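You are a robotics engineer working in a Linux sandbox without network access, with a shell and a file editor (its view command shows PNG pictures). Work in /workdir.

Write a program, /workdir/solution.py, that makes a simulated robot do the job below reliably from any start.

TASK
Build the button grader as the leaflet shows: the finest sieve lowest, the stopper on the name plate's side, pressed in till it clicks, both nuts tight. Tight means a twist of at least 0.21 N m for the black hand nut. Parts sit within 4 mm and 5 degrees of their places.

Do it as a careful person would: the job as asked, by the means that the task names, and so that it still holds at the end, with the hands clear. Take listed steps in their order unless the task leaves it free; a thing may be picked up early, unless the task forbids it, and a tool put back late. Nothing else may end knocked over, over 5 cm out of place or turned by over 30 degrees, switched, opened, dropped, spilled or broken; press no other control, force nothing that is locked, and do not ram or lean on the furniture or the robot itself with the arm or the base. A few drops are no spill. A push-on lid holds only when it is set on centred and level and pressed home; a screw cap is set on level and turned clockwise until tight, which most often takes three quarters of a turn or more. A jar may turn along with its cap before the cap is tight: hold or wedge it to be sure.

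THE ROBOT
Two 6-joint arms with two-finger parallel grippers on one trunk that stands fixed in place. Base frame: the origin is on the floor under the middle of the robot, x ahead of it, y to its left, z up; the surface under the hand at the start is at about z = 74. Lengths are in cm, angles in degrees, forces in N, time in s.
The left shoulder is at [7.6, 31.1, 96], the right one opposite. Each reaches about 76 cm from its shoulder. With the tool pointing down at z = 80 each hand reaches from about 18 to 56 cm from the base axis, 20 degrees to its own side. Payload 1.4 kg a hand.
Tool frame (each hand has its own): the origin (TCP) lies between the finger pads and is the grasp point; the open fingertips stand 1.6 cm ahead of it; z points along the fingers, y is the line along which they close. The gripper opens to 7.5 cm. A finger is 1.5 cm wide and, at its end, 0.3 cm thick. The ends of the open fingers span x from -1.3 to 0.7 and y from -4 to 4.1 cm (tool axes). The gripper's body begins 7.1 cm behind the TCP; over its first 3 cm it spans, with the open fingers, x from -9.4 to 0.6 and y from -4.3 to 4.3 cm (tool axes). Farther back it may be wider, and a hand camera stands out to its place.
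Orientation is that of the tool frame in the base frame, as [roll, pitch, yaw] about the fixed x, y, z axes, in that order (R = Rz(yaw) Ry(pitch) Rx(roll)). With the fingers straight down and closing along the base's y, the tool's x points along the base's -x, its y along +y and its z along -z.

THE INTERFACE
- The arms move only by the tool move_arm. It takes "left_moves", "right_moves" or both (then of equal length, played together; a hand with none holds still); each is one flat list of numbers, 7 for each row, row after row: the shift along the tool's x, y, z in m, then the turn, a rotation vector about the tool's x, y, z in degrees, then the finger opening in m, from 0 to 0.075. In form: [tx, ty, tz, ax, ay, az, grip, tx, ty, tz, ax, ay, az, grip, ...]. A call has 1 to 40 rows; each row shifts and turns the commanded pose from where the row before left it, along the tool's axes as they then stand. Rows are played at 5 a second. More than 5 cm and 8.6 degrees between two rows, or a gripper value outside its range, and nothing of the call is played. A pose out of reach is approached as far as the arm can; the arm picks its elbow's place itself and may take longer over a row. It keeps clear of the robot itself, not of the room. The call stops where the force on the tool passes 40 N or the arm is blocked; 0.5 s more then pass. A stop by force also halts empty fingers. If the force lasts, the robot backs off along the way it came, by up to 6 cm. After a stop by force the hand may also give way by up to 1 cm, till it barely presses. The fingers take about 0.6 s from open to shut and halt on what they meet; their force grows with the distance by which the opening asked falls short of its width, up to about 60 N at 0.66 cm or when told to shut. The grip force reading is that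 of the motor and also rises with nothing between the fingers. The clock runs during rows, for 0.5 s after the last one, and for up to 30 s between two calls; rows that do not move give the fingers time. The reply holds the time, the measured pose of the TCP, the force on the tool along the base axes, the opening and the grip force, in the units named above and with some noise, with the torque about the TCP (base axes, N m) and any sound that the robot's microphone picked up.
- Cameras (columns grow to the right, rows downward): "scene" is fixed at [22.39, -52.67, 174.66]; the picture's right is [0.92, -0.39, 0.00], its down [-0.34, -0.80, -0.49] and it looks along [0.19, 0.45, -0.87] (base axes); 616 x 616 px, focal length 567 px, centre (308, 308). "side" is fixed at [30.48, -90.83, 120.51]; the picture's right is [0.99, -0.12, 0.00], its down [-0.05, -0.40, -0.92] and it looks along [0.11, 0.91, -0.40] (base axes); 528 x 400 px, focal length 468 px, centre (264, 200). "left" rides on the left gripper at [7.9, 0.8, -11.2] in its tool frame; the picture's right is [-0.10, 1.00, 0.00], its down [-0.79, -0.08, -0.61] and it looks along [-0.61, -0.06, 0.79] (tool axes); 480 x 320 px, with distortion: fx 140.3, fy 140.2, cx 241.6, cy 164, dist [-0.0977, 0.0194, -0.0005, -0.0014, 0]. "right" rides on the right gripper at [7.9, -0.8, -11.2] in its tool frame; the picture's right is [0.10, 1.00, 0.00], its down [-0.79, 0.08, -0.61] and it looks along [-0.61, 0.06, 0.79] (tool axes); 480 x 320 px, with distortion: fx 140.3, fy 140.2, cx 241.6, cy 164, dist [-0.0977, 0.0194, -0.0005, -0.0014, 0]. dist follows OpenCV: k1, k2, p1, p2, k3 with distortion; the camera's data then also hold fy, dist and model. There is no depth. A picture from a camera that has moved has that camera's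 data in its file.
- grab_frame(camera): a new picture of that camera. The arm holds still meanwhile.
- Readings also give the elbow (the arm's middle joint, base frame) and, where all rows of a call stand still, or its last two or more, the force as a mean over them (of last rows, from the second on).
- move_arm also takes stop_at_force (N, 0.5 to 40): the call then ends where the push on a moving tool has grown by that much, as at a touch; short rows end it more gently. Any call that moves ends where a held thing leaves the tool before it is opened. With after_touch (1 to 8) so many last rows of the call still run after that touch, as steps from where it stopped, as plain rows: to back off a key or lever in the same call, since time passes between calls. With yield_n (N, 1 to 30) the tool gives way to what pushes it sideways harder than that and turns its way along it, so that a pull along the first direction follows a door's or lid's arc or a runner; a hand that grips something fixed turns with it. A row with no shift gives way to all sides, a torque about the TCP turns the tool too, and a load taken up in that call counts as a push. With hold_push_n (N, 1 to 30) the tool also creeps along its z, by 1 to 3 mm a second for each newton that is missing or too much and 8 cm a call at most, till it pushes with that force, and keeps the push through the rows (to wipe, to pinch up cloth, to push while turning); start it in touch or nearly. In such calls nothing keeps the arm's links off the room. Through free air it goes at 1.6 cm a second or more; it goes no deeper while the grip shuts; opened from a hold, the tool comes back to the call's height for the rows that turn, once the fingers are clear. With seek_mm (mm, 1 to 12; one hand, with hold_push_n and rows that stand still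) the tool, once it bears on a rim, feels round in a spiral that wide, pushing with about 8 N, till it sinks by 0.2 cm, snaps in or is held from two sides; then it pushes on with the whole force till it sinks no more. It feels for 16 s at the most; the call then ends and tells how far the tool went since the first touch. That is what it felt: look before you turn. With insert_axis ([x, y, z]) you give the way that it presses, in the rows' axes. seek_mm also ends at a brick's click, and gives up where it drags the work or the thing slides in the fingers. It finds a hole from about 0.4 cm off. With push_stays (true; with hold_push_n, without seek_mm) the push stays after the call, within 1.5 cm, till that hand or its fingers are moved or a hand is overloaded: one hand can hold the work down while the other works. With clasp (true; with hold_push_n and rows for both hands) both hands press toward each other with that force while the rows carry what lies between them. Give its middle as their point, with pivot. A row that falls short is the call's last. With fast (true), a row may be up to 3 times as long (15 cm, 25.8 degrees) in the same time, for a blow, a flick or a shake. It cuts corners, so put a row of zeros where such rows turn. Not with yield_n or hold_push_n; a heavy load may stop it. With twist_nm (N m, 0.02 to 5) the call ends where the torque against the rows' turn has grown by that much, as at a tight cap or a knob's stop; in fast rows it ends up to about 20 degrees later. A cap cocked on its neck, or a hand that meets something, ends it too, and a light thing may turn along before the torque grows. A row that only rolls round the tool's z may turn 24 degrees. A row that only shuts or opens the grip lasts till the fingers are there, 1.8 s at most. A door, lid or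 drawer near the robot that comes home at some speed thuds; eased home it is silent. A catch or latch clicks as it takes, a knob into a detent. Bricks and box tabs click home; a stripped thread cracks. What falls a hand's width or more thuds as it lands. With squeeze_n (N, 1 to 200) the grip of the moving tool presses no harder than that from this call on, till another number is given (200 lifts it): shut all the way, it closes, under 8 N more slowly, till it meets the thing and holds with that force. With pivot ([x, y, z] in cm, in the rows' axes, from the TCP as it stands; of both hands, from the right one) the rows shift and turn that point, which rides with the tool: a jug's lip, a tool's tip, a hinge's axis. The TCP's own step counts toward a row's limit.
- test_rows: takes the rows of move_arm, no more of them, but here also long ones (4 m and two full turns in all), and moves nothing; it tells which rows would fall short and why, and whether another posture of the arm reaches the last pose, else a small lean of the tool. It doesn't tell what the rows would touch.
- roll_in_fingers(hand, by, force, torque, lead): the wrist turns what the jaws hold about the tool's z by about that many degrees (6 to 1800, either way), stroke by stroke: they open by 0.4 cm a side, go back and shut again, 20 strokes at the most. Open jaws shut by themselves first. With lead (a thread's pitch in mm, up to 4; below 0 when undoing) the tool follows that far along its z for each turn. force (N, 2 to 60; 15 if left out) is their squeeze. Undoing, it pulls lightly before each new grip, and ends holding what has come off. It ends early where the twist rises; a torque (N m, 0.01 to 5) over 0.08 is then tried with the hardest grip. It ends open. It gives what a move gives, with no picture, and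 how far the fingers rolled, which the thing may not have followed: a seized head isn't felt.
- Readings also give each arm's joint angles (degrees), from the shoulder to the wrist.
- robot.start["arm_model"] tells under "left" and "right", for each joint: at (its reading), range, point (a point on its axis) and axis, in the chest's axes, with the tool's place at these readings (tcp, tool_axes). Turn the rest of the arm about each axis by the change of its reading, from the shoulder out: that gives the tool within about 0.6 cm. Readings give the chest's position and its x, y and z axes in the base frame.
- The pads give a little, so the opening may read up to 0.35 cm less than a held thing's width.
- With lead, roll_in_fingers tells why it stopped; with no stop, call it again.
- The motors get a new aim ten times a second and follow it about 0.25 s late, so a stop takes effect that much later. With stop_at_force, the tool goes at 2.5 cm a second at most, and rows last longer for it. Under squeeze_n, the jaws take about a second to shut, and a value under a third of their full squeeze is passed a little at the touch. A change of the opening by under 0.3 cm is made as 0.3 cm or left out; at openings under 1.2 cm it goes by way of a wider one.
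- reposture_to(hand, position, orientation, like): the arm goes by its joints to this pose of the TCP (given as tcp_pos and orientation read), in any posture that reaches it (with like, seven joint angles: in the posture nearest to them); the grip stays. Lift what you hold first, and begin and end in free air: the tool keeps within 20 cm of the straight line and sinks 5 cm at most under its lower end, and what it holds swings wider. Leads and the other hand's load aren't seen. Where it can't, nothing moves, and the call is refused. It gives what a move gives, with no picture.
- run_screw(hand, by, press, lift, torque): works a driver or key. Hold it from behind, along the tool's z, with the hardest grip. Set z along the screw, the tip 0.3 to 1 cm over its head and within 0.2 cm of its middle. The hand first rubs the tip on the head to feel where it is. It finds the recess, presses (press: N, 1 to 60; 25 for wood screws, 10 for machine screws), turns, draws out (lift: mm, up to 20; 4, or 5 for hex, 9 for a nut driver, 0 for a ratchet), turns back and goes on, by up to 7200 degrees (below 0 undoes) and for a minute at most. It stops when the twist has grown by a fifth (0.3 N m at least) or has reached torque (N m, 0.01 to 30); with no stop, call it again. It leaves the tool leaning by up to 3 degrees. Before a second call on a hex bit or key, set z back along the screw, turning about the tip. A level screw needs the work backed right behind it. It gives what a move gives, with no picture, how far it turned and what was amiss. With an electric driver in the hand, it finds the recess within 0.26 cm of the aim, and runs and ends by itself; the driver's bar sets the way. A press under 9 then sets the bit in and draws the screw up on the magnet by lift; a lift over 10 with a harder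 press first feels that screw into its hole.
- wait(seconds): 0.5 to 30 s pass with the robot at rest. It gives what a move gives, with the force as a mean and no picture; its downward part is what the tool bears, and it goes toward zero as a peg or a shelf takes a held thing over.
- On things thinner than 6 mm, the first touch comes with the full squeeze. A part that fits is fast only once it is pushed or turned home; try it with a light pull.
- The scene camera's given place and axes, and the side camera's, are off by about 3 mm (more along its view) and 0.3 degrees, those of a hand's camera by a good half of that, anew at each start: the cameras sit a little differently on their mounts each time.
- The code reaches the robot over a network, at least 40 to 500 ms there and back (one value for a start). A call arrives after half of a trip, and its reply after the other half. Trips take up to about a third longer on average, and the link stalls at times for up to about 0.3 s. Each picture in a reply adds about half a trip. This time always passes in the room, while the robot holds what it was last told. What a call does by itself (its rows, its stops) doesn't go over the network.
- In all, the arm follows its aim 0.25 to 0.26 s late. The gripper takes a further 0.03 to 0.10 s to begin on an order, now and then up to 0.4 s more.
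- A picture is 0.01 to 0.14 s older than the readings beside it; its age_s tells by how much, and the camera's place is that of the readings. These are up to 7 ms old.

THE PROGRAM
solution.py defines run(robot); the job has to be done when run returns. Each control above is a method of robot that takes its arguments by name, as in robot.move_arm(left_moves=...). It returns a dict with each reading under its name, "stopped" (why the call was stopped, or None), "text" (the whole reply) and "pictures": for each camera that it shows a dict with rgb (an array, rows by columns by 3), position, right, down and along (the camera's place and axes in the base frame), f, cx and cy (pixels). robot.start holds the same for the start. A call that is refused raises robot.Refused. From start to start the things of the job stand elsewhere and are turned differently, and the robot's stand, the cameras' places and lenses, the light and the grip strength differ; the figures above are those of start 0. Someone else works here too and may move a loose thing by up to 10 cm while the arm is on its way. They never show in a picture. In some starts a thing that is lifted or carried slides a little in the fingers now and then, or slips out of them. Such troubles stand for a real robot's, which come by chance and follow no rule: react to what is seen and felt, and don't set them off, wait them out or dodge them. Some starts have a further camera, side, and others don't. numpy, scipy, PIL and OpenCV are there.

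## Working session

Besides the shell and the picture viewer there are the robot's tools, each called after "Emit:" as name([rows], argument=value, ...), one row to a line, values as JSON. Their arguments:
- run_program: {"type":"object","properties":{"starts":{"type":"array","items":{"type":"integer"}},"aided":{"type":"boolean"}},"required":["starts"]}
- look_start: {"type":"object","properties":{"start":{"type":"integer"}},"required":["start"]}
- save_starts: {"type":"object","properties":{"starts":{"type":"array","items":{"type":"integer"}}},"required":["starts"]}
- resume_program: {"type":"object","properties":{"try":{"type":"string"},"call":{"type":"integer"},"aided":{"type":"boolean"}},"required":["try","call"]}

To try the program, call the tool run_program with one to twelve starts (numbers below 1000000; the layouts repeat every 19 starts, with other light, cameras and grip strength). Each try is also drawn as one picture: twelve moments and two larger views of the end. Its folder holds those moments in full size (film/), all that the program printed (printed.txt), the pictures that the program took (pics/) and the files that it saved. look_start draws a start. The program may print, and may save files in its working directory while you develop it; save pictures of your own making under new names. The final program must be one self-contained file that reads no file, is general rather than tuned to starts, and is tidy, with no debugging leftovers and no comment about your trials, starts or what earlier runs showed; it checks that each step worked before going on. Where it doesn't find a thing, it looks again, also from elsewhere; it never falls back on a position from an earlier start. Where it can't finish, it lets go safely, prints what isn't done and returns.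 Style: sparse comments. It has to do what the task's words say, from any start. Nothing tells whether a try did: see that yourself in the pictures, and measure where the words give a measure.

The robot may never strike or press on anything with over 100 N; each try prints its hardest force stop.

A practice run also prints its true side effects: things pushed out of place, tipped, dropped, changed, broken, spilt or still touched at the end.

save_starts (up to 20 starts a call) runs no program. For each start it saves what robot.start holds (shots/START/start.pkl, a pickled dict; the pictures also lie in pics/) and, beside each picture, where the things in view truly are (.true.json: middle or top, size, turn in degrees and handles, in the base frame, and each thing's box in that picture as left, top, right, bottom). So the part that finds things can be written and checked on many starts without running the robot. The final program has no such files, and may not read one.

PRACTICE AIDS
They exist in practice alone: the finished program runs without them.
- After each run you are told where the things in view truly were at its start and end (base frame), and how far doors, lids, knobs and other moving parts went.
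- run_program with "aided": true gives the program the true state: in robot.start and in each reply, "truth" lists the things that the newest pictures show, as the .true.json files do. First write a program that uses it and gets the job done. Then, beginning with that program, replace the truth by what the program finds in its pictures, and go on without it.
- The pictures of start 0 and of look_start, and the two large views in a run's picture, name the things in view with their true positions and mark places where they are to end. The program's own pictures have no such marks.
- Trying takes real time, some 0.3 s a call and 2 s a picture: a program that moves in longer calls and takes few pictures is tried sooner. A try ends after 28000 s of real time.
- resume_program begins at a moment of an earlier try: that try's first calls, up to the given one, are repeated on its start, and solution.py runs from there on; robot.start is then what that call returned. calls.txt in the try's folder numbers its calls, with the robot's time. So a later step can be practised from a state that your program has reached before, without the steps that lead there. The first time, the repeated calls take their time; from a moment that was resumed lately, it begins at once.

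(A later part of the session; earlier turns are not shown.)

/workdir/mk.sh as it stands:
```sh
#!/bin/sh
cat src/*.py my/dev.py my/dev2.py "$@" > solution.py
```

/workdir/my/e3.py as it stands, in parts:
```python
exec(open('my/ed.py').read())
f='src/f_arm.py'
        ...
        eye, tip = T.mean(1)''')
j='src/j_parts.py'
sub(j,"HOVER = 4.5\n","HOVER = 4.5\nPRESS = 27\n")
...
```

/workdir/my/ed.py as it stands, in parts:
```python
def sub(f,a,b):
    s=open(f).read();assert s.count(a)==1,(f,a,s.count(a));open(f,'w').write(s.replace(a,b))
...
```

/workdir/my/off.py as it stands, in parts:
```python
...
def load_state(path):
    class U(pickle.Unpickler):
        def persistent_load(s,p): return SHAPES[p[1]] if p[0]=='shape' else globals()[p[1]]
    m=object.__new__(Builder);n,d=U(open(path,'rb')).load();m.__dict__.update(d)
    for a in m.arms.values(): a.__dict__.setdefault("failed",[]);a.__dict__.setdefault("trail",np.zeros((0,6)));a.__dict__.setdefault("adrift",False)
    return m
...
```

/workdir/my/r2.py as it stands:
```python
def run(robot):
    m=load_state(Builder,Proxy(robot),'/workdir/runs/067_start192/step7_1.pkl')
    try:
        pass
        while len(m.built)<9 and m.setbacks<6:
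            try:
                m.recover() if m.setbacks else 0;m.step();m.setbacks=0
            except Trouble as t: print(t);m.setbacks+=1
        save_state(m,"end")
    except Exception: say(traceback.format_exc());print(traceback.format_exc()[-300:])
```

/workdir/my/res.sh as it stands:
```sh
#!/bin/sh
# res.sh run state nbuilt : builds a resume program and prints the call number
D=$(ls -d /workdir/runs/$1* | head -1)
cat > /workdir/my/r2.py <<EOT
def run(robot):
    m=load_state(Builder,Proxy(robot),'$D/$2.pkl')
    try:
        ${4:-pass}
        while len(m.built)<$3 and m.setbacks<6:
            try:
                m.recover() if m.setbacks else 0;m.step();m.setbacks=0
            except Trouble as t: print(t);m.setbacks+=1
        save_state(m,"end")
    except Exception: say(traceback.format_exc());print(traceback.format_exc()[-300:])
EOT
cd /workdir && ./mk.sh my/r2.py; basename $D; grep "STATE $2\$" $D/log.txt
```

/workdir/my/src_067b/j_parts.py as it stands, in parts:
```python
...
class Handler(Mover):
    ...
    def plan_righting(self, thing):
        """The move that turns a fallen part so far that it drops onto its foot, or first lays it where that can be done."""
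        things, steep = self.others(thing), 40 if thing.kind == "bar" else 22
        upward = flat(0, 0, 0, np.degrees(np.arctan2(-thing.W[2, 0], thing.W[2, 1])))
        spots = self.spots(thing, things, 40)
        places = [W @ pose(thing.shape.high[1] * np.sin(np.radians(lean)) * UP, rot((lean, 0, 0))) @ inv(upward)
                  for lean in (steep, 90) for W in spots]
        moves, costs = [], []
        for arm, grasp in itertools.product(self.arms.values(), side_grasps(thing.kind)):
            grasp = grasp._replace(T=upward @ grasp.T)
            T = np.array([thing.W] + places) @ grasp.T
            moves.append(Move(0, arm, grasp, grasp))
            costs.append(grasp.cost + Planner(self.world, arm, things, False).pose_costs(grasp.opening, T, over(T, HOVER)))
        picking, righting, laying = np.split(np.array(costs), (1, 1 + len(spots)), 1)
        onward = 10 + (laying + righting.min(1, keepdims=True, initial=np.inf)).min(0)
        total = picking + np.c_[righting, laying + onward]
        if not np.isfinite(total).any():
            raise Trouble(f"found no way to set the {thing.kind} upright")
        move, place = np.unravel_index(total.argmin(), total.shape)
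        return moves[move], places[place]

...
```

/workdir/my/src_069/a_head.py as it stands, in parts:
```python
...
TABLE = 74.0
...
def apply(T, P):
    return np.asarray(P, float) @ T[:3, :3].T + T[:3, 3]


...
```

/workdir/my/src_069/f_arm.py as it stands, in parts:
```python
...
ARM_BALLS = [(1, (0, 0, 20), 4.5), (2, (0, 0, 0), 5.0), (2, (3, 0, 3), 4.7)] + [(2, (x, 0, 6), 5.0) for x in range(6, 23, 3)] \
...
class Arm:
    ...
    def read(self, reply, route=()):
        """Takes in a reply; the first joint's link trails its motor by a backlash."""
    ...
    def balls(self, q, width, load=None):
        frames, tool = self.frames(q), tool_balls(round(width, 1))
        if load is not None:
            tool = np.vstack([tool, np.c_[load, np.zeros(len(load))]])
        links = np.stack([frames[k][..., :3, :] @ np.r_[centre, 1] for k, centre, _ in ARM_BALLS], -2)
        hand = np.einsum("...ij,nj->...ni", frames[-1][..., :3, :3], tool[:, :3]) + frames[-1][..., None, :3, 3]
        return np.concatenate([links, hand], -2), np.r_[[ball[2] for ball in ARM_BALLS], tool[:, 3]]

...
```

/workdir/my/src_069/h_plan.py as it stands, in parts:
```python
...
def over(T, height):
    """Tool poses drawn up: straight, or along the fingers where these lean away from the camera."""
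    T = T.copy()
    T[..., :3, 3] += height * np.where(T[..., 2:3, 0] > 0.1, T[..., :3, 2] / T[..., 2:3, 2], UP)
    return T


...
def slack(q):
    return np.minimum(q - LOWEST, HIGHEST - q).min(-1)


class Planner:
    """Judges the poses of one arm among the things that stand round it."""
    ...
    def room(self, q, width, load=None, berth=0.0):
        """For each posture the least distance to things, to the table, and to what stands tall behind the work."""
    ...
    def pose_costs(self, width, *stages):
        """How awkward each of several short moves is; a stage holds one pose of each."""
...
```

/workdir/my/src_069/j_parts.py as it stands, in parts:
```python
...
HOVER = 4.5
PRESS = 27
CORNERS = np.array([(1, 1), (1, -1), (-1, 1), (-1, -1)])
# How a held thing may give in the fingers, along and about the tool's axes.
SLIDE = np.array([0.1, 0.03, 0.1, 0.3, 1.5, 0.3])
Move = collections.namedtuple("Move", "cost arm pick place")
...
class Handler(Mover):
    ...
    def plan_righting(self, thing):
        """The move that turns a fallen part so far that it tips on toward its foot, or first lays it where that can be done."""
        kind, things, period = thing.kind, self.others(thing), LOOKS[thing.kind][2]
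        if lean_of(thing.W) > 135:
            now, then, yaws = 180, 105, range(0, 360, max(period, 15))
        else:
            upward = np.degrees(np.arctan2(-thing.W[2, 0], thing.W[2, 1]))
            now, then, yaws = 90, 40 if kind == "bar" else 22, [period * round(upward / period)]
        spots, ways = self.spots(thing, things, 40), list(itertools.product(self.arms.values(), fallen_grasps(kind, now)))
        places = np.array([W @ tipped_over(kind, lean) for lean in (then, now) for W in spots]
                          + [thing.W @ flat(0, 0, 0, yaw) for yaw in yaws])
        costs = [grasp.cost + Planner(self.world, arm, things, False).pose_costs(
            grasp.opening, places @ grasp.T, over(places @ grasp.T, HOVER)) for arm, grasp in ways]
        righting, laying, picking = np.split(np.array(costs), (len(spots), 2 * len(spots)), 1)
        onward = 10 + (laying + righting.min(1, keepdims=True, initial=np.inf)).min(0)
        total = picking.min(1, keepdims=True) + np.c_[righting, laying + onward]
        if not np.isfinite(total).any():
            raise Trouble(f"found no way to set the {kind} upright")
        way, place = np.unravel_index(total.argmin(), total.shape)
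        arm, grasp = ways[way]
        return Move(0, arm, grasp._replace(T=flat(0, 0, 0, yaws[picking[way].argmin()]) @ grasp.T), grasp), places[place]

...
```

View /workdir/runs/070_start192/film.png

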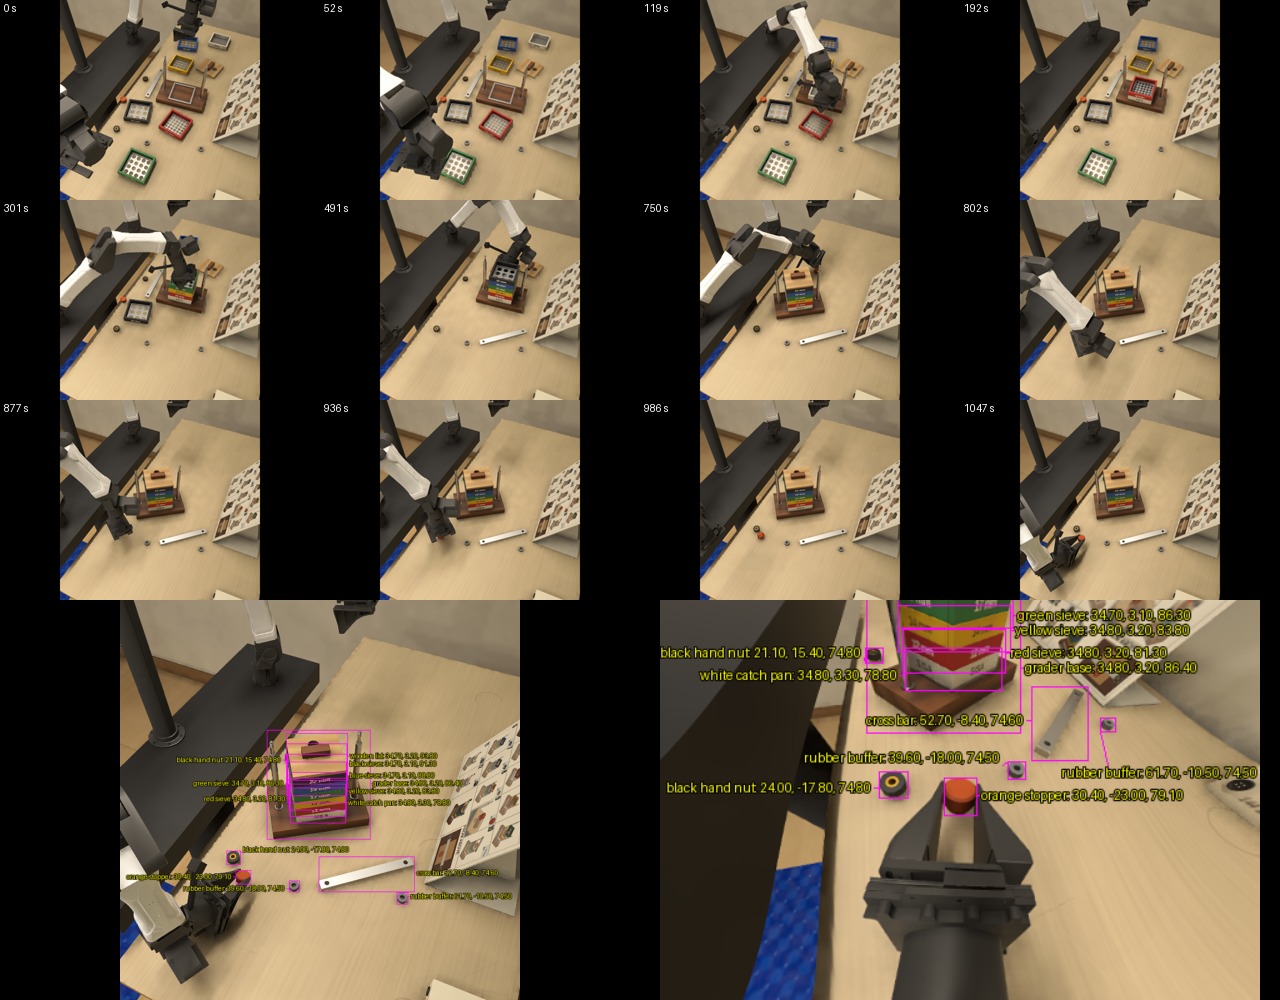

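```bash
cd /workdir && cat src/h_plan.py; ls runs/070_start192 | head -30; cat my/off.py
```

```text
# ---------------------------------------------------------------- planning

TRUNK = [(np.eye(4), (0, SHELF_EDGE, 43, 1.2, 79.3, SHELF_TOP + 0.8))] + [(pose((0, y, 0)), (6, 0, 0, 6.5, 85, 104)) for y in (30, -30)]
# Width of the place where a thing is held, and the opening that goes round it.
WIDTHS = dict({kind: (0.8, 2.8) for kind in TRAYS}, lid=(2.1, 4.2), bar=(2.2, 4.2), buffer=(2.15, 4.0),
              nut=(2.9, 4.8), stopper=(2.95, 4.8))
Grasp = collections.namedtuple("Grasp", "T family opening width cost skew", defaults=[0])


def hold(x, y, tip, heading, tilt):
    """The tool pose whose pads meet the upright line at (x, y) and reach down to the height tip."""
    across = -0.3 + 0.016 * tilt
    drop = ((0.7 if tilt > 0 else -1.3) - across) * np.sin(np.radians(tilt))
    return tool_poses((x, y, tip + drop, heading, tilt, 0)) @ pose((-across, 0, -1.6))


def askew(T, angle):
    return pose(T[:3, 3], rot(angle * UP) @ T[:3, :3]) if angle else T


def over(T, height):
    """Tool poses drawn up: straight, or along the fingers where these lean away from the camera."""
    T = T.copy()
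    T[..., :3, 3] += height * np.where(T[..., 2:3, 0] > 0.1, T[..., :3, 2] / T[..., 2:3, 2], UP)
    return T


@functools.lru_cache(None)
def grasps(kind):
    """Ways to hold a thing; those of one family differ only by a turn that leaves the thing the same."""
    found, (width, opening) = [], WIDTHS[kind]
    for tilt in range(-30, 56, 5):
        cost = (max(abs(tilt - 12) - 8, 0) / 14) ** 2
        if kind in TRAYS:
            for way, s, quarter in itertools.product((1, -1), (-3, -1.5, 0, 1.5), range(4)):
                T = flat(0, 0, 0, 90 * quarter) @ hold(s, 5.29 * way, max(1.25, 0.07 * tilt - 1.9), 0, tilt)
                found.append(Grasp(T, (tilt, way, s), opening, width, cost + 0.1 * s * s))
        elif kind == "lid":
            for way, s in itertools.product((0, 180), (-1.5, 0, 1.5)):
                found.append(Grasp(flat(0, 0, 0, way) @ hold(s, 0, 1.7, 0, tilt), (tilt, way, s), opening, width, cost + 0.1 * s * s))
            found += [Grasp(hold(0, 0, 1.7, way, tilt), (tilt, way), 7.5, 5.9, cost + 1) for way in (90, -90)]
        elif kind == "bar":
            for way, s in itertools.product((0, 180), (-4, -2, 0, 2)):
                found.append(Grasp(flat(0, 0, 0, way) @ hold(s, 0, 0.15, 0, tilt), (tilt, s), opening, width, cost + 0.08 * s * s))
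        else:
            tip = dict(buffer=0.15, nut=0.4, stopper=1.05)[kind]
            found += [Grasp(hold(0, 0, tip, heading, tilt), tilt, opening, width, cost) for heading in range(0, 360, 10)]
    return found


def fallen_grasps(kind, lean):
    """Ways to hold a small part or the bar that lies tipped over."""
    (_, radius, top), W = SHAPES[kind].high, tipped_over(kind, lean)
    _, y, z = apply(W, (0, 0, top - 0.6))
    width, headings, shifts = (top, (0, 180), (-2, 0, 2)) if kind == "bar" else (2 * radius, (90, -90), (0,))
    tip = z if kind == "bar" else max(z - 0.7, 0.2)
    return [Grasp(inv(W) @ hold(s, y, tip, heading, tilt), tilt, width + 2, width, 0.1 * s * s)
            for s in shifts for heading in headings for tilt in range(-30, 56, 10)]


def load_points(kind, in_hand):
    shape = SHAPES[kind]
    return apply(in_hand, shape.points[shape.rank < 80 / len(shape.points)])


def shortfall(value, need, want):
    return np.where(value < need, np.inf, np.clip((want - value) / (want - need), 0, 1) ** 2)


def slack(q):
    return np.minimum(q - LOWEST, HIGHEST - q).min(-1)


class Planner:
    """Judges the poses of one arm among the things that stand round it."""

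    def __init__(self, world, arm, things=None, neighbour=True, push=0):
        self.world, self.arm, self.push = world, arm, push
        things = [thing for thing in world.things if thing.parent is not arm.hand] if things is None else things
        blocks = TRUNK + [(thing.W, block) for thing in things for block in BLOCKS[thing.kind]]
        if neighbour:
            other = world.other(arm)
            centres, radii = other.balls(other.linkage.q, other.width)
            chosen = (radii > 3) | (np.arange(len(radii)) % 3 == 0)
            blocks += [(pose(c), (0, 0, 0, r + 0.7, -r - 0.5, r + 0.5)) for c, r in zip(centres[chosen], radii[chosen])]
        self.frames = np.float32([inv(W @ pose((b[0], 0, (b[4] + b[5]) / 2))) for W, b in blocks])
        self.sizes = np.float32([(b[1], b[2], (b[5] - b[4]) / 2, b[3]) for _, b in blocks])

    def distances(self, P, chosen=slice(None)):
        frames, sizes = self.frames[chosen], self.sizes[chosen]
        local = (np.float32(P) @ frames[:, :3, :3].reshape(-1, 3).T).reshape(len(P), -1, 3) + frames[:, :3, 3]
        x, y, z = np.moveaxis(np.abs(local) - sizes[:, :3], -1, 0)
        side = np.hypot(np.maximum(x, 0), np.maximum(y, 0)) + np.minimum(np.maximum(x, y), 0) - sizes[:, 3]
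        return np.hypot(np.maximum(side, 0), np.maximum(z, 0)) + np.minimum(np.maximum(side, z), 0)

    def room(self, q, width, load=None, berth=0.0):
        """For each posture the least distance to things, to the table, and to what stands tall behind the work."""
        centres, radii = self.arm.balls(q, width, load)
        radii[:len(ARM_BALLS)] += berth
        near = self.distances(centres[:, ::7].reshape(-1, 3)).min(0) < 11
        near[0] = True
        gaps = self.distances(centres.reshape(-1, 3), near).min(1).reshape(len(q), -1) - radii
        floor = (centres[..., 2] - radii - TABLE)
        tall = np.maximum(lookup(self.world.tall, centres) - radii, floor - 28) if self.world.tall is not None else floor + 9
        return gaps.min(1), floor, tall.min(1)

    def pose_costs(self, width, *stages):
        """How awkward each of several short moves is; a stage holds one pose of each."""
        T = np.stack(stages, 1)
        cost = np.full(len(T), np.inf)
        usable = np.flatnonzero(slack(self.arm.rough_angles(T)).min(1) > -6)
        q = self.arm.angles(T[usable])
        cost[usable] = 6 * shortfall(slack(q).min(1), 0, 14) + np.square(q[:, 0, 4:] / (55, 100)).sum(1)
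        if self.push:
            cost[usable] += np.maximum(self.arm.give(q[:, 0], self.push) - 10, 0) ** 2 / 4
        eye, tip = T.mean(1)[:, :3] @ self.arm.camera.T[:, 3], T[:, 0, :3, 3]
        sight = eye[:, 0] + (tip - eye)[:, 0] * np.maximum(eye[:, 2] - SHELF_TOP, 0) / np.maximum((eye - tip)[:, 2], 0.1)
        cost += 6 * shortfall(np.where(tip[:, 2] < SHELF_TOP, sight, 99), SHELF_EDGE, SHELF_EDGE + 2)
        for failed in self.arm.failed:
            cost += 8 * np.exp(-norm((coordinates(T[:, 0]) - failed) / (4, 4, 4, 25, 15, 99)) ** 2)
        q, usable = q[np.isfinite(cost[usable])], np.flatnonzero(np.isfinite(cost))
        for k in range(0, len(usable), 60):
            gap, floor, tall = self.room(q[k:k + 60].reshape(-1, 6), width)
            awkward = 8 * shortfall(gap, 0.15, 1.3) + 8 * shortfall(floor[:, :len(ARM_BALLS) + 7].min(1), 0.3, 1.5) + 20 * shortfall(tall, -9, 2)
            cost[usable[k:k + 60]] += awkward.reshape(-1, len(stages)).max(1)
        return cost

    def path(self, goal, width, load=None):
        """Places to pass on a clear way to the goal; they are kept, since the way in is often the way out."""
        for effort in range(4):
            places = self.search(goal, width, load, effort)
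            if len(places):
                self.arm.trail = np.array([self.arm.place, *places])[::-1]
                return places
        self.arm.failed += [self.arm.place, goal]
        raise NoWay(f"no clear way for the {self.arm.name} hand")

    def search(self, goal, width, load, effort):
        """The shortest way through a random graph whose legs are checked when they are first wanted."""
        start, scale = self.arm.place, np.array([1, 1, 1, 5, 3, 2])

        def cost_of(places, need):
            q = self.arm.angles(tool_poses(places))
            gap, floor, tall = self.room(q, width, load, 1.0 - effort / 3)
            gap = np.minimum(gap, floor.min(1))
            return 6 * shortfall(gap, need, 3.0) + shortfall(slack(q), spare, 6) + 30 * shortfall(tall, -9, 3), gap

        def passing(places):
            least = np.min([0.3 * norm(places[:, :3] - end[:3]) + own for end, own in zip(ends, need)], 0)
            return cost_of(places, np.minimum(least, 1.0 - 0.2 * effort))[0]

        def climb(place):
            """Short steps up and out of a tight place."""
            for _ in range(16):
                steps = place + random.normal(0, 0.8 * scale * (1, 1, 1, 1, 1, 0), (80, 6))
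                place = steps[np.argmin(passing(steps) + passing((steps + place) / 2) - 3 * steps[:, 2])]
                yield place

        ends = np.array([goal, start])
        spare = min(0, slack(self.arm.linkage.q) - 1, max(slack(self.arm.angles(tool_poses(goal))) - 1, -3.5))
        need = np.minimum(cost_of(ends, -9)[1] - 0.15, 1.0)
        random = np.random.default_rng(effort)
        share = random.uniform(-0.1, 1.1, (260, 1)) + random.normal(0, 0.2, (260, 6))
        far = start + share * (goal - start) + random.normal((0, 0, 4, 0, 0, 0), (8, 8, 5, 15, 6, 0), (260, 6))
        near = [end + (-back * np.cos(np.radians(end[3] * turn)), -back * np.sin(np.radians(end[3] * turn)), up, 0, 0, 0)
                for end in ends for up in (0, 3, 7, 13) for back, turn in ((0, 0), (6, 0), (13, 0), (6, 1), (13, 1))]
        close = np.repeat(ends, 150 * effort, 0)
        close += random.normal((0, 0, 2, 0, 0, 0), (5, 5, 3, 12, 8, 0), close.shape) * random.uniform(0.3, 2, (len(close), 1))
        scatter = np.vstack([near, random.permutation(np.vstack([far, close]))])
        if load is not None and effort < 2:
            scatter[:, 4:] = (start + goal)[4:] / 2
        nodes, legs = ends, []
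        for end, chain in ((1, self.arm.trail), (1, [*climb(start)]), (0, [*climb(goal)])) if effort else ():
            numbers = [end, *range(len(nodes), len(nodes) + len(chain))]
            nodes, legs = np.vstack([nodes, chain]), legs + list(zip(numbers, numbers[1:]))
        nodes = np.vstack([nodes, scatter[cost_of(scatter, 1.2 - 0.2 * effort)[0] < 3 + 3 * effort][:150 + 70 * effort]])
        lengths = norm((nodes[:, None] - nodes) / scale)
        costs, checked = lengths + 5, np.zeros(lengths.shape, bool)
        for attempt in range(1200):
            for a, b in legs:
                places = np.linspace(nodes[a], nodes[b], int(lengths[a, b] / 1.2) + 3)
                costs[a, b] = costs[b, a] = costs[a, b] + 1.2 * passing(places).sum()
                checked[a, b] = checked[b, a] = True
            total, previous = dijkstra(costs * np.where(checked, 1, 1.15 + attempt / 150), indices=0, return_predecessors=True)
            if np.isinf(total[1]):
                break
            way = [1]
            while way[-1]:
                way.append(previous[way[-1]])
            legs = [leg for leg in zip(way, way[1:]) if not checked[leg]]
            if not legs:
                return nodes[way[1:]]
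        return []

    def grasp_costs(self, kind, W, rise, skews=(0,)):
        """For each family of grasps its best member on a thing at W, with the cost; a skewed grip turns the thing."""
        options, best = [grasp._replace(skew=skew, opening=min(grasp.opening + abs(skew) / 20, 7.5))
                         for grasp in grasps(kind) for skew in skews], {}
        for opening in {grasp.opening for grasp in options}:
            some = [grasp for grasp in options if grasp.opening == opening]
            T = W @ np.array([askew(grasp.T, grasp.skew) for grasp in some])
            for grasp, cost in zip(some, self.pose_costs(opening, T, over(T, rise))):
                cost += grasp.cost + (grasp.skew / 12) ** 2
                if cost < best.get(grasp.family, (np.inf,))[0]:
                    best[grasp.family] = (cost, grasp)
        return best

    def stroke_costs(self, W, rise):
        """For each tilt the grasp from which a nut at W turns clockwise best, with the cost and the angle."""
        options, best = grasps("nut"), {}
        T = W @ np.array([grasp.T for grasp in options])
        costs = self.pose_costs(options[0].opening, T, raised(T, rise)).reshape(-1, 36)
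        for steps in range(3, 12):
            worst = np.max([np.roll(costs, k, 1) for k in range(steps + 1)], 0).ravel()
            for grasp, cost in zip(options, worst + 10 * shortfall(steps, 2, 12)):
                if cost + grasp.cost < best.get(grasp.family, (np.inf,))[0]:
                    best[grasp.family] = (cost + grasp.cost, grasp, 10 * steps)
        return best

    def clear(self, kind, W):
        """Whether a thing at W would stand free on the table."""
        edges = SHAPES[kind].points[::3]
        P = apply(W, np.vstack([edges, edges[::3] / 2]))
        return self.distances(P).min() > 2.2 and lookup(self.world.table, P).min() > 2
calls.txt
end.pkl
film
film.png
log.txt
o0394_left.jpg
o0394_right.jpg
o0394_scene.jpg
o0395_scene.jpg
o0397_left.jpg
o0399_left.jpg
o0404_right.jpg
o0404_scene.jpg
o0409_right.jpg
o0409_scene.jpg
o0414_right.jpg
o0416_right.jpg
o0421_right.jpg
o0421_scene.jpg
o0429_left.jpg
o0429_right.jpg
o0429_scene.jpg
o0430_scene.jpg
o0434_left.jpg
o0438_right.jpg
o0441_right.jpg
o0441_scene.jpg
o0445_right.jpg
o0445_scene.jpg
o0449_right.jpg
import pickle,time,sys,glob,json
for f in sorted(glob.glob('/workdir/src/*.py')): exec(compile(open(f).read(),f,'exec'))
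np.set_printoptions(precision=2,suppress=True,linewidth=170)
NAME={'grader base':'base','white catch pan':'white','wooden lid':'lid','cross bar':'bar','rubber buffer':'buffer','orange stopper':'stopper','black hand nut':'nut'}
def true_things(truths):
    o={}
    for truth in truths:
      for t in truth:
        k=NAME.get(t['name'],t['name'].split()[0])
        if k in SHAPES and 'box' not in t['name']: o[(k,tuple(t['centre']))]=Body(flat(*t['centre'][:2],TABLE,t['yaw']),None,k)
    return list(o.values())
def draw(e,k=2):
    im=cv2.resize(e.view.rgb[:,:,::-1].astype(np.uint8),None,fx=k,fy=k,interpolation=cv2.INTER_CUBIC)
    if len(e.owner):
      W=np.array([b.W for b in e.bodies])[e.owner];uv=e.view.project(np.einsum('nij,nj->ni',W[:,:3,:3],e.local)+W[:,:3,3])
      for u,h in zip(uv,e.match):
        cv2.circle(im,tuple(int(round(((x+.5)*k-.5)*16)) for x in u),12,(0,255,0) if h>.5 else (0,255,255) if h>.15 else (0,0,255),-1,cv2.LINE_AA,4)
    return im
def load(k,run='007'): return pickle.load(open('/workdir/runs/%s_start%d/log.pkl'%(run,k),'rb'))
def truth_builder(k):
    class Rb: start=pickle.load(open('/workdir/shots/%d/start.pkl'%k,'rb'))
    m=Builder(Rb);w=m.world;tr=[json.load(open(f)) for f in glob.glob('/workdir/shots/%d/pics/*.true.json'%k)]
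    w.things=true_things([t if isinstance(t,list) else t['things'] for t in tr])
    for b in w.things: w.belief.reset(b,FLAT)
    m.base=w.all('base')[0]
    return m
def load_state(path):
    class U(pickle.Unpickler):
        def persistent_load(s,p): return SHAPES[p[1]] if p[0]=='shape' else globals()[p[1]]
    m=object.__new__(Builder);n,d=U(open(path,'rb')).load();m.__dict__.update(d)
    for a in m.arms.values(): a.__dict__.setdefault("failed",[]);a.__dict__.setdefault("trail",np.zeros((0,6)));a.__dict__.setdefault("adrift",False)
    return m
def xy(T): return np.r_[T[:2,3],yaw_of(T)].round(1)
from PIL import Image
def picture(run,call,cam):
    calls=[int(l.split()[0]) for l in open('/workdir/runs/%s/calls.txt'%run) if 'grab_frame' in l]
    files=sorted((f for f in glob.glob('/workdir/runs/%s/pics/*.png'%run) if '/000_' not in f),key=lambda f:int(f.split('/')[-1].split('_')[0]))
    f=files[calls.index(call)][:-4];assert f.endswith(cam),f
    p=json.load(open(f+'.json'));p['rgb']=np.array(Image.open(f+'.png').convert('RGB'));return p
def put_arm(m,run,call,cam,width=None):
    """sets the arm to where it stood for that picture"""
    a=m.arms[cam];C=pose((7.9,0.8*a.side,-11.2),np.eye(3))
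    st=pickle.load(open('/workdir/shots/0/start.pkl','rb'));C=inv(read_pose(st,cam))@camera_pose(st['pictures'][cam])
    T=camera_pose(picture(run,call,cam))@inv(C)
    a.read({cam+'_tcp_pos':T[:3,3],cam+'_orientation':Rotation.from_matrix(T[:3,:3]).as_euler('xyz',degrees=True),cam+'_gripper_width':width or a.width,cam+'_torque':[0,0,0]})
def fake_look(m,run,call,cam,width=None):
    if cam in m.arms: put_arm(m,run,call,cam,width)
    class R:
        def grab_frame(camera): return {'pictures':{cam:picture(run,call,cam)}}
    m.world.robot=R
    return m.world.look(cam)
def frames_of(run):
    calls=[int(l.split()[0]) for l in open('/workdir/runs/%s/calls.txt'%run) if 'grab_frame' in l]
    files=sorted((f for f in glob.glob('/workdir/runs/%s/pics/*.png'%run) if '/000_' not in f),key=lambda f:int(f.split('/')[-1].split('_')[0]))
    return [(c,f.split('_')[-1][:-4]) for c,f in zip(calls,files)]
```

```bash
cd /workdir && export OMP_NUM_THREADS=1 OPENBLAS_NUM_THREADS=1 && cat src/f_arm.py | sed -n 1,110p; cat > my/z9.py <<'EOF'
exec(open('/workdir/my/off.py').read())
for n in ('rec458','rec501'):
    m=load_state('/workdir/runs/070_start192/%s.pkl'%n);a=m.arms['right']
    print(a.place,'q',a.linkage.q,'slack',slack(a.linkage.q))
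    c,r=a.balls(a.linkage.q,a.width);low=c[:,2]-r-TABLE
    k=np.argsort(low)[:8];print(k,low[k],len(ARM_BALLS),len(r))
    P=apply(a.hand.W,np.array([(-9.4,0,-7.1),(-9.4,0,-5),(-9.4,0,-10),(-1.3,0,1.6)]));print(P)
    p=Planner(m.world,a,None,False);print(p.room(a.linkage.q[None],a.width)[0], np.c_[c,r][:len(ARM_BALLS)])
EOF
python3 my/z9.py; grep -n "^45[5-8] " runs/070_start192/calls.txt | cut -c1-300
```

```text
# ---------------------------------------------------------------- an arm with soft, sticking joints

STICKING = np.array([0.42, 0.65, 0.5, 0.38, 0.35, 0.36])
JITTER = np.array([0.1, 0.18, 0.24, 0.2, 0.14, 0.12])
JOINT_SETS = np.array(list(itertools.product((0, 1), repeat=6)))
STIFFNESS = np.radians([80, 80, 80, 10, 10, 10])
BACKLASH = 0.18
WEIGHTS = dict(dict.fromkeys(TRAYS, 1.2), lid=1.0, bar=1.2)
WOBBLE = np.array([0.08] * 3 + [0.15] * 3)
STRIDE = np.array([2.6, 2.6, 2.2, 6.5, 5.0, 5.0])
ARM_BALLS = [(1, (0, 0, 20), 4.5), (2, (0, 0, 0), 5.0), (2, (3, 0, 3), 4.7)] + [(2, (x, 0, 6), 5.0) for x in range(6, 23, 3)] \
    + [(2, (24.5, 0, 6), 4.8), (3, (3.7, 0, 0), 4.2), (3, (4, 0, 3.5), 4.2), (3, (7.4, 0, 3.5), 4.2), (3, (7.2, 0, 7.3), 3.6),
       (4, (0, 0, 0), 4.2)]


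@functools.lru_cache(None)
def tool_balls(width):
    """Balls (x, y, z, radius) that fill the gripper and its camera."""
    balls = [(-4.4, 0, z, 3.4) for z in (-12, -15)] + [(0.5, 0, -12.5, 1.6), (3, 0, -13, 1.5), (5.5, 0, -13, 1.5)]
    balls += [(8.5, y, -12, 1.7) for y in (-0.8, 0.8)]
    balls += [(x, y, -8.5, 1.5) for x in (-8.1, -5.6, -3.2, -0.7) for y in (-2.9, -1, 1, 2.9)]
    for z, r in ((1.35, 0.25), (0.3, 0.35), (-1, 0.5), (-2.4, 0.7), (-4, 0.95), (-5.8, 1.15)):
        far = max(-1.3 - 1.2 * (1.6 - z), -9.4) + r
        balls += [(x, s * (width / 2 + r), z, r) for x in np.linspace(far, 0.7 - r, 2 + int(-far / 2)) for s in (1, -1)]
    return np.array(balls)


def read_pose(reply, name):
    return pose(reply[name + "_tcp_pos"], Rotation.from_euler("xyz", reply[name + "_orientation"], degrees=True).as_matrix())


class Arm:
    def __init__(self, name, belief, start):
        self.name, self.belief, self.side = name, belief, 1 if name == "left" else -1
        self.origin = pose(np.round(start["chest position"]) + (6, 30 * self.side, 0))
        self.shoulder = Body(self.origin @ twist(np.array([0, 0, 0, 0, -0.8, 0])))
        self.linkage = Linkage(self.shoulder)
        self.hand = Body(parent=self.linkage)
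        self.command = read_pose(start, name)
        self.camera = Body(inv(self.command) @ camera_pose(start["pictures"][name]), self.hand)
        belief.reset(self.shoulder, (1.2, 0.4, 0.3, 0.3, 0.6, 0.3))
        belief.reset(self.linkage, (0.4, 0.5, 0.7, 3, 2, 3, 0, 0.03, 0.03, 0.2, 0.4, 0))
        belief.reset(self.hand, WOBBLE)
        belief.reset(self.camera, [0.17] * 3 + [0.2] * 3)
        self.linkage.set(joint_angles(inv(self.origin) @ self.command))
        self.pushing, self.grip, self.last_grip, self.held, self.failed = np.zeros(6), 7.5, 7.5, None, []
        self.adrift, self.trail = False, np.zeros((0, 6))
        self.forget()
        self.read(start)

    def read(self, reply, route=()):
        """Takes in a reply; the first joint's link trails its motor by a backlash."""
        before = self.linkage.q
        q = joint_angles(inv(self.origin) @ read_pose(reply, self.name))
        turn = before[0]
        if len(route):
            turn = route[-1][0]
        q[0] = np.clip(turn, q[0] - BACKLASH, q[0] + BACKLASH)
        keep = np.exp(-norm(q - before) / 25 - 0.1 * (len(route) > 0))
        self.hand.T = twist(keep * untwist(self.hand.T))
        self.belief.loosen(self.hand, WOBBLE * np.sqrt(1 - keep ** 2), keep)
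        self.linkage.set(q)
        self.width, self.torque = reply[self.name + "_gripper_width"], np.array(reply[self.name + "_torque"])
        self.hand.shape = gripper_shape(round(self.width, 1))

    @property
    def place(self):
        return coordinates(self.hand.W)

    @property
    def lag(self):
        """How far the joints stand behind their command."""
        return joint_angles(inv(self.origin) @ self.command) - self.linkage.q

    def rough_angles(self, T):
        return joint_angles(inv(self.shoulder.W) @ T @ inv(self.hand.T))

    def angles(self, T):
        """The joint readings at which the tool is truly at T."""
        return self.linkage.read_angles(self.rough_angles(T))

    def jacobian(self, point):
        """Shift of a point that rides on the tool, and turn, for a degree of each joint."""
        motion = self.linkage.motion()[:, :6]
        return np.vstack([motion[:3] + np.cross(motion[3:].T, point).T, np.degrees(motion[3:])])

    def lead_for(self, q, force):
        """By how much the command must lead each joint for the tool to bear its load and push with this force."""
        frames = link_frames(q)
        axes = np.stack([frame[..., :3, axis] for frame, axis in zip(frames, AXES)], -2)
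        points = np.stack([frame[..., :3, 3] for frame in frames[:6]], -2)
        moments = np.cross(frames[6][..., None, :3, 3] - points, force)
        if self.held:
            moments += np.cross((frames[6] @ self.held.T)[..., None, :3, 3] - points, WEIGHTS.get(self.held.kind, 0.15) * UP)
        return (axes * moments).sum(-1) / 100 / STIFFNESS

    def give(self, q, push):
        """How far the command must lie beyond the tool for a push downward."""
        return norm((link_frames(q + self.lead_for(q, -push * UP))[-1] - link_frames(q)[-1])[..., :3, 3])

    def trim(self, T, weights):
        """Joint angles that come near T by moving only the joints that gain more than they jitter, and the error now."""
        J = self.jacobian((self.held or self.hand).W[:3, 3]) * np.array(weights)[:, None]
        error = J @ (self.angles(T) - self.linkage.q)
        some = J * JOINT_SETS[:, None]
        steps = np.linalg.solve(some.transpose(0, 2, 1) @ some + 5e-4 * np.eye(6), (error @ some)[..., None])[..., 0]
        cost = norm(steps @ J.T - error) ** 2 + 5e-4 * norm(steps) ** 2 + JOINT_SETS @ (norm(J.T) * JITTER) ** 2
        return self.linkage.q + steps[cost.argmin()], norm(error)
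[  31.35  -23.5    79.98 -105.9   -62.36   -2.05] q [-23.51  43.25 137.83  19.52  59.95  71.79] slack 20.046461576451847
[72 73 62 63 25 24 23 22] [0.16 0.25 0.57 0.66 1.19 1.22 1.26 1.29] 15 84
[[ 28.68 -33.81  74.94]
 [ 29.12 -32.    73.97]
 [ 28.07 -36.3   76.29]
 [ 31.52 -22.7   78.08]]
[5.75] [[ 20.17 -36.75 110.68   4.5 ]
 [ 24.16 -38.53 115.36   5.  ]
 [ 26.88 -39.72 112.33   4.7 ]
 [ 29.6  -40.91 109.3    5.  ]
 [ 29.58 -40.88 106.3    5.  ]
 [ 29.56 -40.86 103.3    5.  ]
 [ 29.54 -40.83 100.3    5.  ]
 [ 29.51 -40.81  97.3    5.  ]
 [ 29.49 -40.79  94.3    5.  ]
 [ 29.46 -40.76  90.8    4.8 ]
 [ 28.39 -40.27  87.3    4.2 ]
 [ 31.34 -41.57  85.9    4.2 ]
 [ 30.36 -41.12  82.67   4.2 ]
 [ 33.72 -42.59  81.66   3.6 ]
 [ 27.32 -39.78  83.79   4.2 ]]
[  30.77  -23.96   80.56 -108.11  -65.33   -2.85] q [-25.83  44.36 138.15  22.14  62.36  68.1 ] slack 17.644246349378726
[72 73 62 63 25 24 23 22] [0.27 0.38 0.8  0.9  1.18 1.22 1.26 1.3 ] 15 84
[[ 27.89 -33.92  74.98]
 [ 28.38 -32.08  74.1 ]
 [ 27.21 -36.47  76.19]
 [ 30.98 -23.07  78.71]]
[4.88] [[ 20.17 -37.45 110.43   4.5 ]
 [ 24.16 -39.43 115.02   5.  ]
 [ 26.76 -40.69 111.92   4.7 ]
 [ 29.36 -41.95 108.81   5.  ]
 [ 29.28 -41.89 105.82   5.  ]
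 [ 29.19 -41.83 102.82   5.  ]
 [ 29.1  -41.78  99.82   5.  ]
 [ 29.01 -41.72  96.82   5.  ]
 [ 28.92 -41.66  93.82   5.  ]
 [ 28.82 -41.59  90.33   4.8 ]
 [ 27.55 -40.95  86.91   4.2 ]
 [ 30.35 -42.31  85.29   4.2 ]
 [ 29.18 -41.73  82.15   4.2 ]
 [ 32.4  -43.3   80.87   3.6 ]
 [ 26.28 -40.31  83.49   4.2 ]]
455:455 864.2 s move_arm
456:456 865.2 s move_arm
457:457 866.3 s move_arm
458:458 867.3 s move_arm
```

```bash
cd /workdir && cat > my/e1.py <<'EOF'
exec(open('my/ed.py').read())
j='src/j_parts.py'
sub(j,'''        costs = [grasp.cost + Planner(self.world, arm, things, False).pose_costs(
            grasp.opening, places @ grasp.T, over(places @ grasp.T, HOVER)) for arm, grasp in ways]
''','''        costs = []
        for arm, grasp in ways:
            T, planner = places @ grasp.T, Planner(self.world, arm, things, False)
            costs.append(grasp.cost + np.where(T[:, 2, 0] < BACKWARD, planner.pose_costs(grasp.opening, T, over(T, HOVER)), np.inf))
''')
sub(j,'''PRESS = 27
''','''PRESS = 27
# Tipped farther back than this, the fingers meet the table with their broad side.
BACKWARD = np.sin(np.radians(33))
''')
EOF
python3 my/e1.py && my/res.sh 067_start192 step7_1 9
```

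```text
067_start192
 730 #391 STATE step7_1
```

Emit:
resume_program(try="067_start192", call=391, aided=true)

```text
start 192: the program ran to its end; ended at 1033 s after 180 calls; force stops 0; side effects: none; picture: runs/071_start192/film.png
truly, at the start (base frame, cm): grader base middle [43.4, 12.6, 86.4], turned -172.0 degrees; white catch pan middle [47.8, 63.7, 75.5], turned -179.0 degrees; red sieve middle [47.4, -4.4, 75.5], turned -98.0 degrees; yellow sieve middle [34.2, 33.6, 75.5], turned 0.0 degrees; green sieve middle [41.1, -29.1, 75.5], turned -178.0 degrees; blue sieve middle [30.8, 53.0, 75.5], turned 104.0 degrees; black sieve middle [28.5, -5.4, 75.5], turned -74.0 degrees; wooden lid middle [49.7, 38.9, 75.5], turned 78.0 degrees; cross bar middle [26.7, 15.5, 74.6], turned -86.0 degrees; rubber buffer middle [61.7, -10.5, 74.5], turned -121.0 degrees; rubber buffer middle [39.6, -18.0, 74.5], turned -171.0 degrees; orange stopper middle [18.1, -2.2, 75.1], turned 82.0 degrees; black hand nut middle [21.1, 15.4, 74.8], turned -172.0 degrees; black hand nut middle [24.0, -17.8, 74.8], turned 116.0 degrees; leaflet middle [73.5, 16.3, 87.3], turned -87.0 degrees
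truly, at the end (base frame, cm): grader base middle [34.8, 3.2, 86.4], turned -144.0 degrees; white catch pan middle [34.8, 3.3, 78.8], turned -144.0 degrees; red sieve middle [34.8, 3.2, 81.3], turned -55.0 degrees; yellow sieve middle [34.7, 3.2, 83.8], turned 35.0 degrees; green sieve middle [34.7, 3.1, 86.3], turned -145.0 degrees; blue sieve middle [34.7, 3.2, 88.8], turned 125.0 degrees; black sieve middle [34.6, 3.2, 91.3], turned 35.0 degrees; wooden lid middle [34.6, 3.3, 93.8], turned -145.0 degrees; cross bar middle [34.7, 3.3, 96.1], turned -144.0 degrees; rubber buffer middle [61.7, -10.5, 74.5], turned -121.0 degrees; rubber buffer middle [39.6, -18.0, 74.5], turned -171.0 degrees; orange stopper middle [32.9, 5.8, 93.9], turned 60.0 degrees; black hand nut middle [21.1, 15.4, 74.8], turned -172.0 degrees; black hand nut middle [24.0, -17.8, 74.8], turned 116.0 degrees
The stopper has fallen over.
The stopper has fallen over.
The stopper has fallen over.
```

```bash
cd /workdir && my/res.sh 057_start148 step8_1 9
```

```text
057_start148
 706 #412 STATE step8_1
```

Emit:
resume_program(try="057_start148", call=412, aided=true)

```text
start 148: the program ran to its end; ended at 929 s after 139 calls; force stops 0; side effects: none; picture: runs/072_start148/film.png
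truly, at the start (base frame, cm): grader base middle [53.1, 8.4, 86.4], turned -94.0 degrees; white catch pan middle [58.4, 49.7, 75.5], turned 86.0 degrees; red sieve middle [49.7, -13.7, 75.5], turned -64.0 degrees; yellow sieve middle [39.5, 31.3, 75.5], turned 9.0 degrees; green sieve middle [64.6, -34.5, 75.5], turned 77.0 degrees; blue sieve middle [41.7, 48.7, 75.5], turned 72.0 degrees; black sieve middle [33.5, -11.7, 75.5], turned -82.0 degrees; wooden lid middle [57.5, 32.4, 75.5], turned -106.0 degrees; cross bar middle [35.5, 13.7, 74.6], turned -131.0 degrees; rubber buffer middle [63.7, -5.1, 74.5], turned 171.0 degrees; rubber buffer middle [34.9, -24.7, 74.5], turned -20.0 degrees; orange stopper middle [35.9, -37.7, 75.1], turned -153.0 degrees; black hand nut middle [42.0, -42.3, 74.8], turned 101.0 degrees; black hand nut middle [51.0, -41.0, 74.8], turned 18.0 degrees
truly, at the end (base frame, cm): grader base middle [44.2, 3.7, 86.4], turned -110.0 degrees; white catch pan middle [44.3, 3.7, 78.8], turned -20.0 degrees; red sieve middle [44.4, 3.7, 81.3], turned -20.0 degrees; yellow sieve middle [44.3, 3.7, 83.8], turned -110.0 degrees; green sieve middle [44.2, 3.7, 86.3], turned 160.0 degrees; blue sieve middle [44.2, 3.7, 88.8], turned -20.0 degrees; black sieve middle [44.1, 3.7, 91.3], turned -110.0 degrees; wooden lid middle [44.0, 3.7, 93.8], turned -110.0 degrees; cross bar middle [44.1, 3.6, 96.1], turned -110.0 degrees; rubber buffer middle [63.7, -5.1, 74.5], turned 171.0 degrees; rubber buffer middle [34.9, -24.7, 74.5], turned -20.0 degrees; orange stopper middle [41.2, 4.7, 93.9], turned 177.0 degrees; black hand nut middle [42.0, -42.3, 74.8], turned 101.0 degrees; black hand nut middle [51.0, -41.0, 74.8], turned 18.0 degrees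; leaflet middle [81.8, 14.8, 87.3], turned -90.0 degrees
The bar has fallen over.
```

```bash
cd /workdir && my/res.sh 045_start44 step7_1 8
```

```text
045_start44
1013 #491 STATE step7_1
```

Emit:
resume_program(try="045_start44", call=491, aided=true)

```text
start 44: the program ran to its end; ended at 1222 s after 108 calls; force stops 0; side effects: none; picture: runs/073_start44/film.png
truly, at the start (base frame, cm): grader base middle [60.4, 9.6, 86.4], turned 39.0 degrees; white catch pan middle [57.1, 53.2, 75.5], turned 156.0 degrees; red sieve middle [64.6, -16.1, 75.5], turned -109.0 degrees; yellow sieve middle [42.1, 33.9, 75.5], turned -82.0 degrees; green sieve middle [53.9, -37.1, 75.5], turned 13.0 degrees; blue sieve middle [40.3, 51.3, 75.5], turned -67.0 degrees; black sieve middle [46.8, -10.7, 75.5], turned -88.0 degrees; wooden lid middle [68.7, 36.5, 75.5], turned -161.0 degrees; cross bar middle [44.3, 11.4, 74.6], turned -90.0 degrees; rubber buffer middle [48.3, -22.4, 74.5], turned 13.0 degrees; rubber buffer middle [41.7, -41.8, 74.5], turned 48.0 degrees; orange stopper middle [36.8, 7.8, 75.1], turned -19.0 degrees; black hand nut middle [38.7, -30.5, 74.8], turned -170.0 degrees; black hand nut middle [37.8, -21.7, 74.8], turned 4.0 degrees
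truly, at the end (base frame, cm): 
The stopper has fallen over.
The stopper has fallen over.
```

```bash
cd /workdir && grep -v "judge\|    reach" runs/073_start44/log.txt | cut -c1-170 | tail -14; grep -n "heard" runs/073_start44/log.txt | head -3
```

```text
  89 #571   sight stopper [33. 30.] rel [33.97  9.82  4.3  -0.62 -0.15 23.95]  hand [ 0.05 -0.1   0.05 -0.38 -0.    0.04]
  89 #571 enter
  97 #574   sight stopper [36. 27.] rel [ 0.11 -2.68 20.71 -0.33  0.09  0.04]  hand [ 0.04 -0.08  0.06 -0.93 -0.02  0.04]
 101 #580   sight stopper [26. 16.] rel [-0.17 -3.   20.16 -0.34  0.24 -1.48]  hand [ 0.05 -0.09  0.07 -1.09  0.22  0.04]
 103 #582   sight stopper [20. 16.] rel [-0.16 -3.02 19.19 -0.01 -0.13 -0.49]  hand [ 0.05 -0.09  0.06 -1.64  0.06  0.04]
 103 #582 entered
 103 #582 STATE in7
 106 #584   sight stopper [17. 13.] rel [-0.17 -3.04 19.01 -0.22  0.07  0.05]  hand [ 0.05 -0.1   0.07 -1.89  0.1   0.04]
 115 #592 TEXT heard: snap
 121 #595 STATE cen595
 121 #595 let_go
 122 #597 WITHDRAW 3.2 [ 0.17 -0.16  2.67 -0.6   2.6   0.23] slack 7.7
 124 #599   sight stopper [54. 47.] rel [-0.15 -3.1  18.89 -0.08 -0.1   0.12]   
 124 #599 STATE end
96: 115 #592 TEXT heard: snap
```

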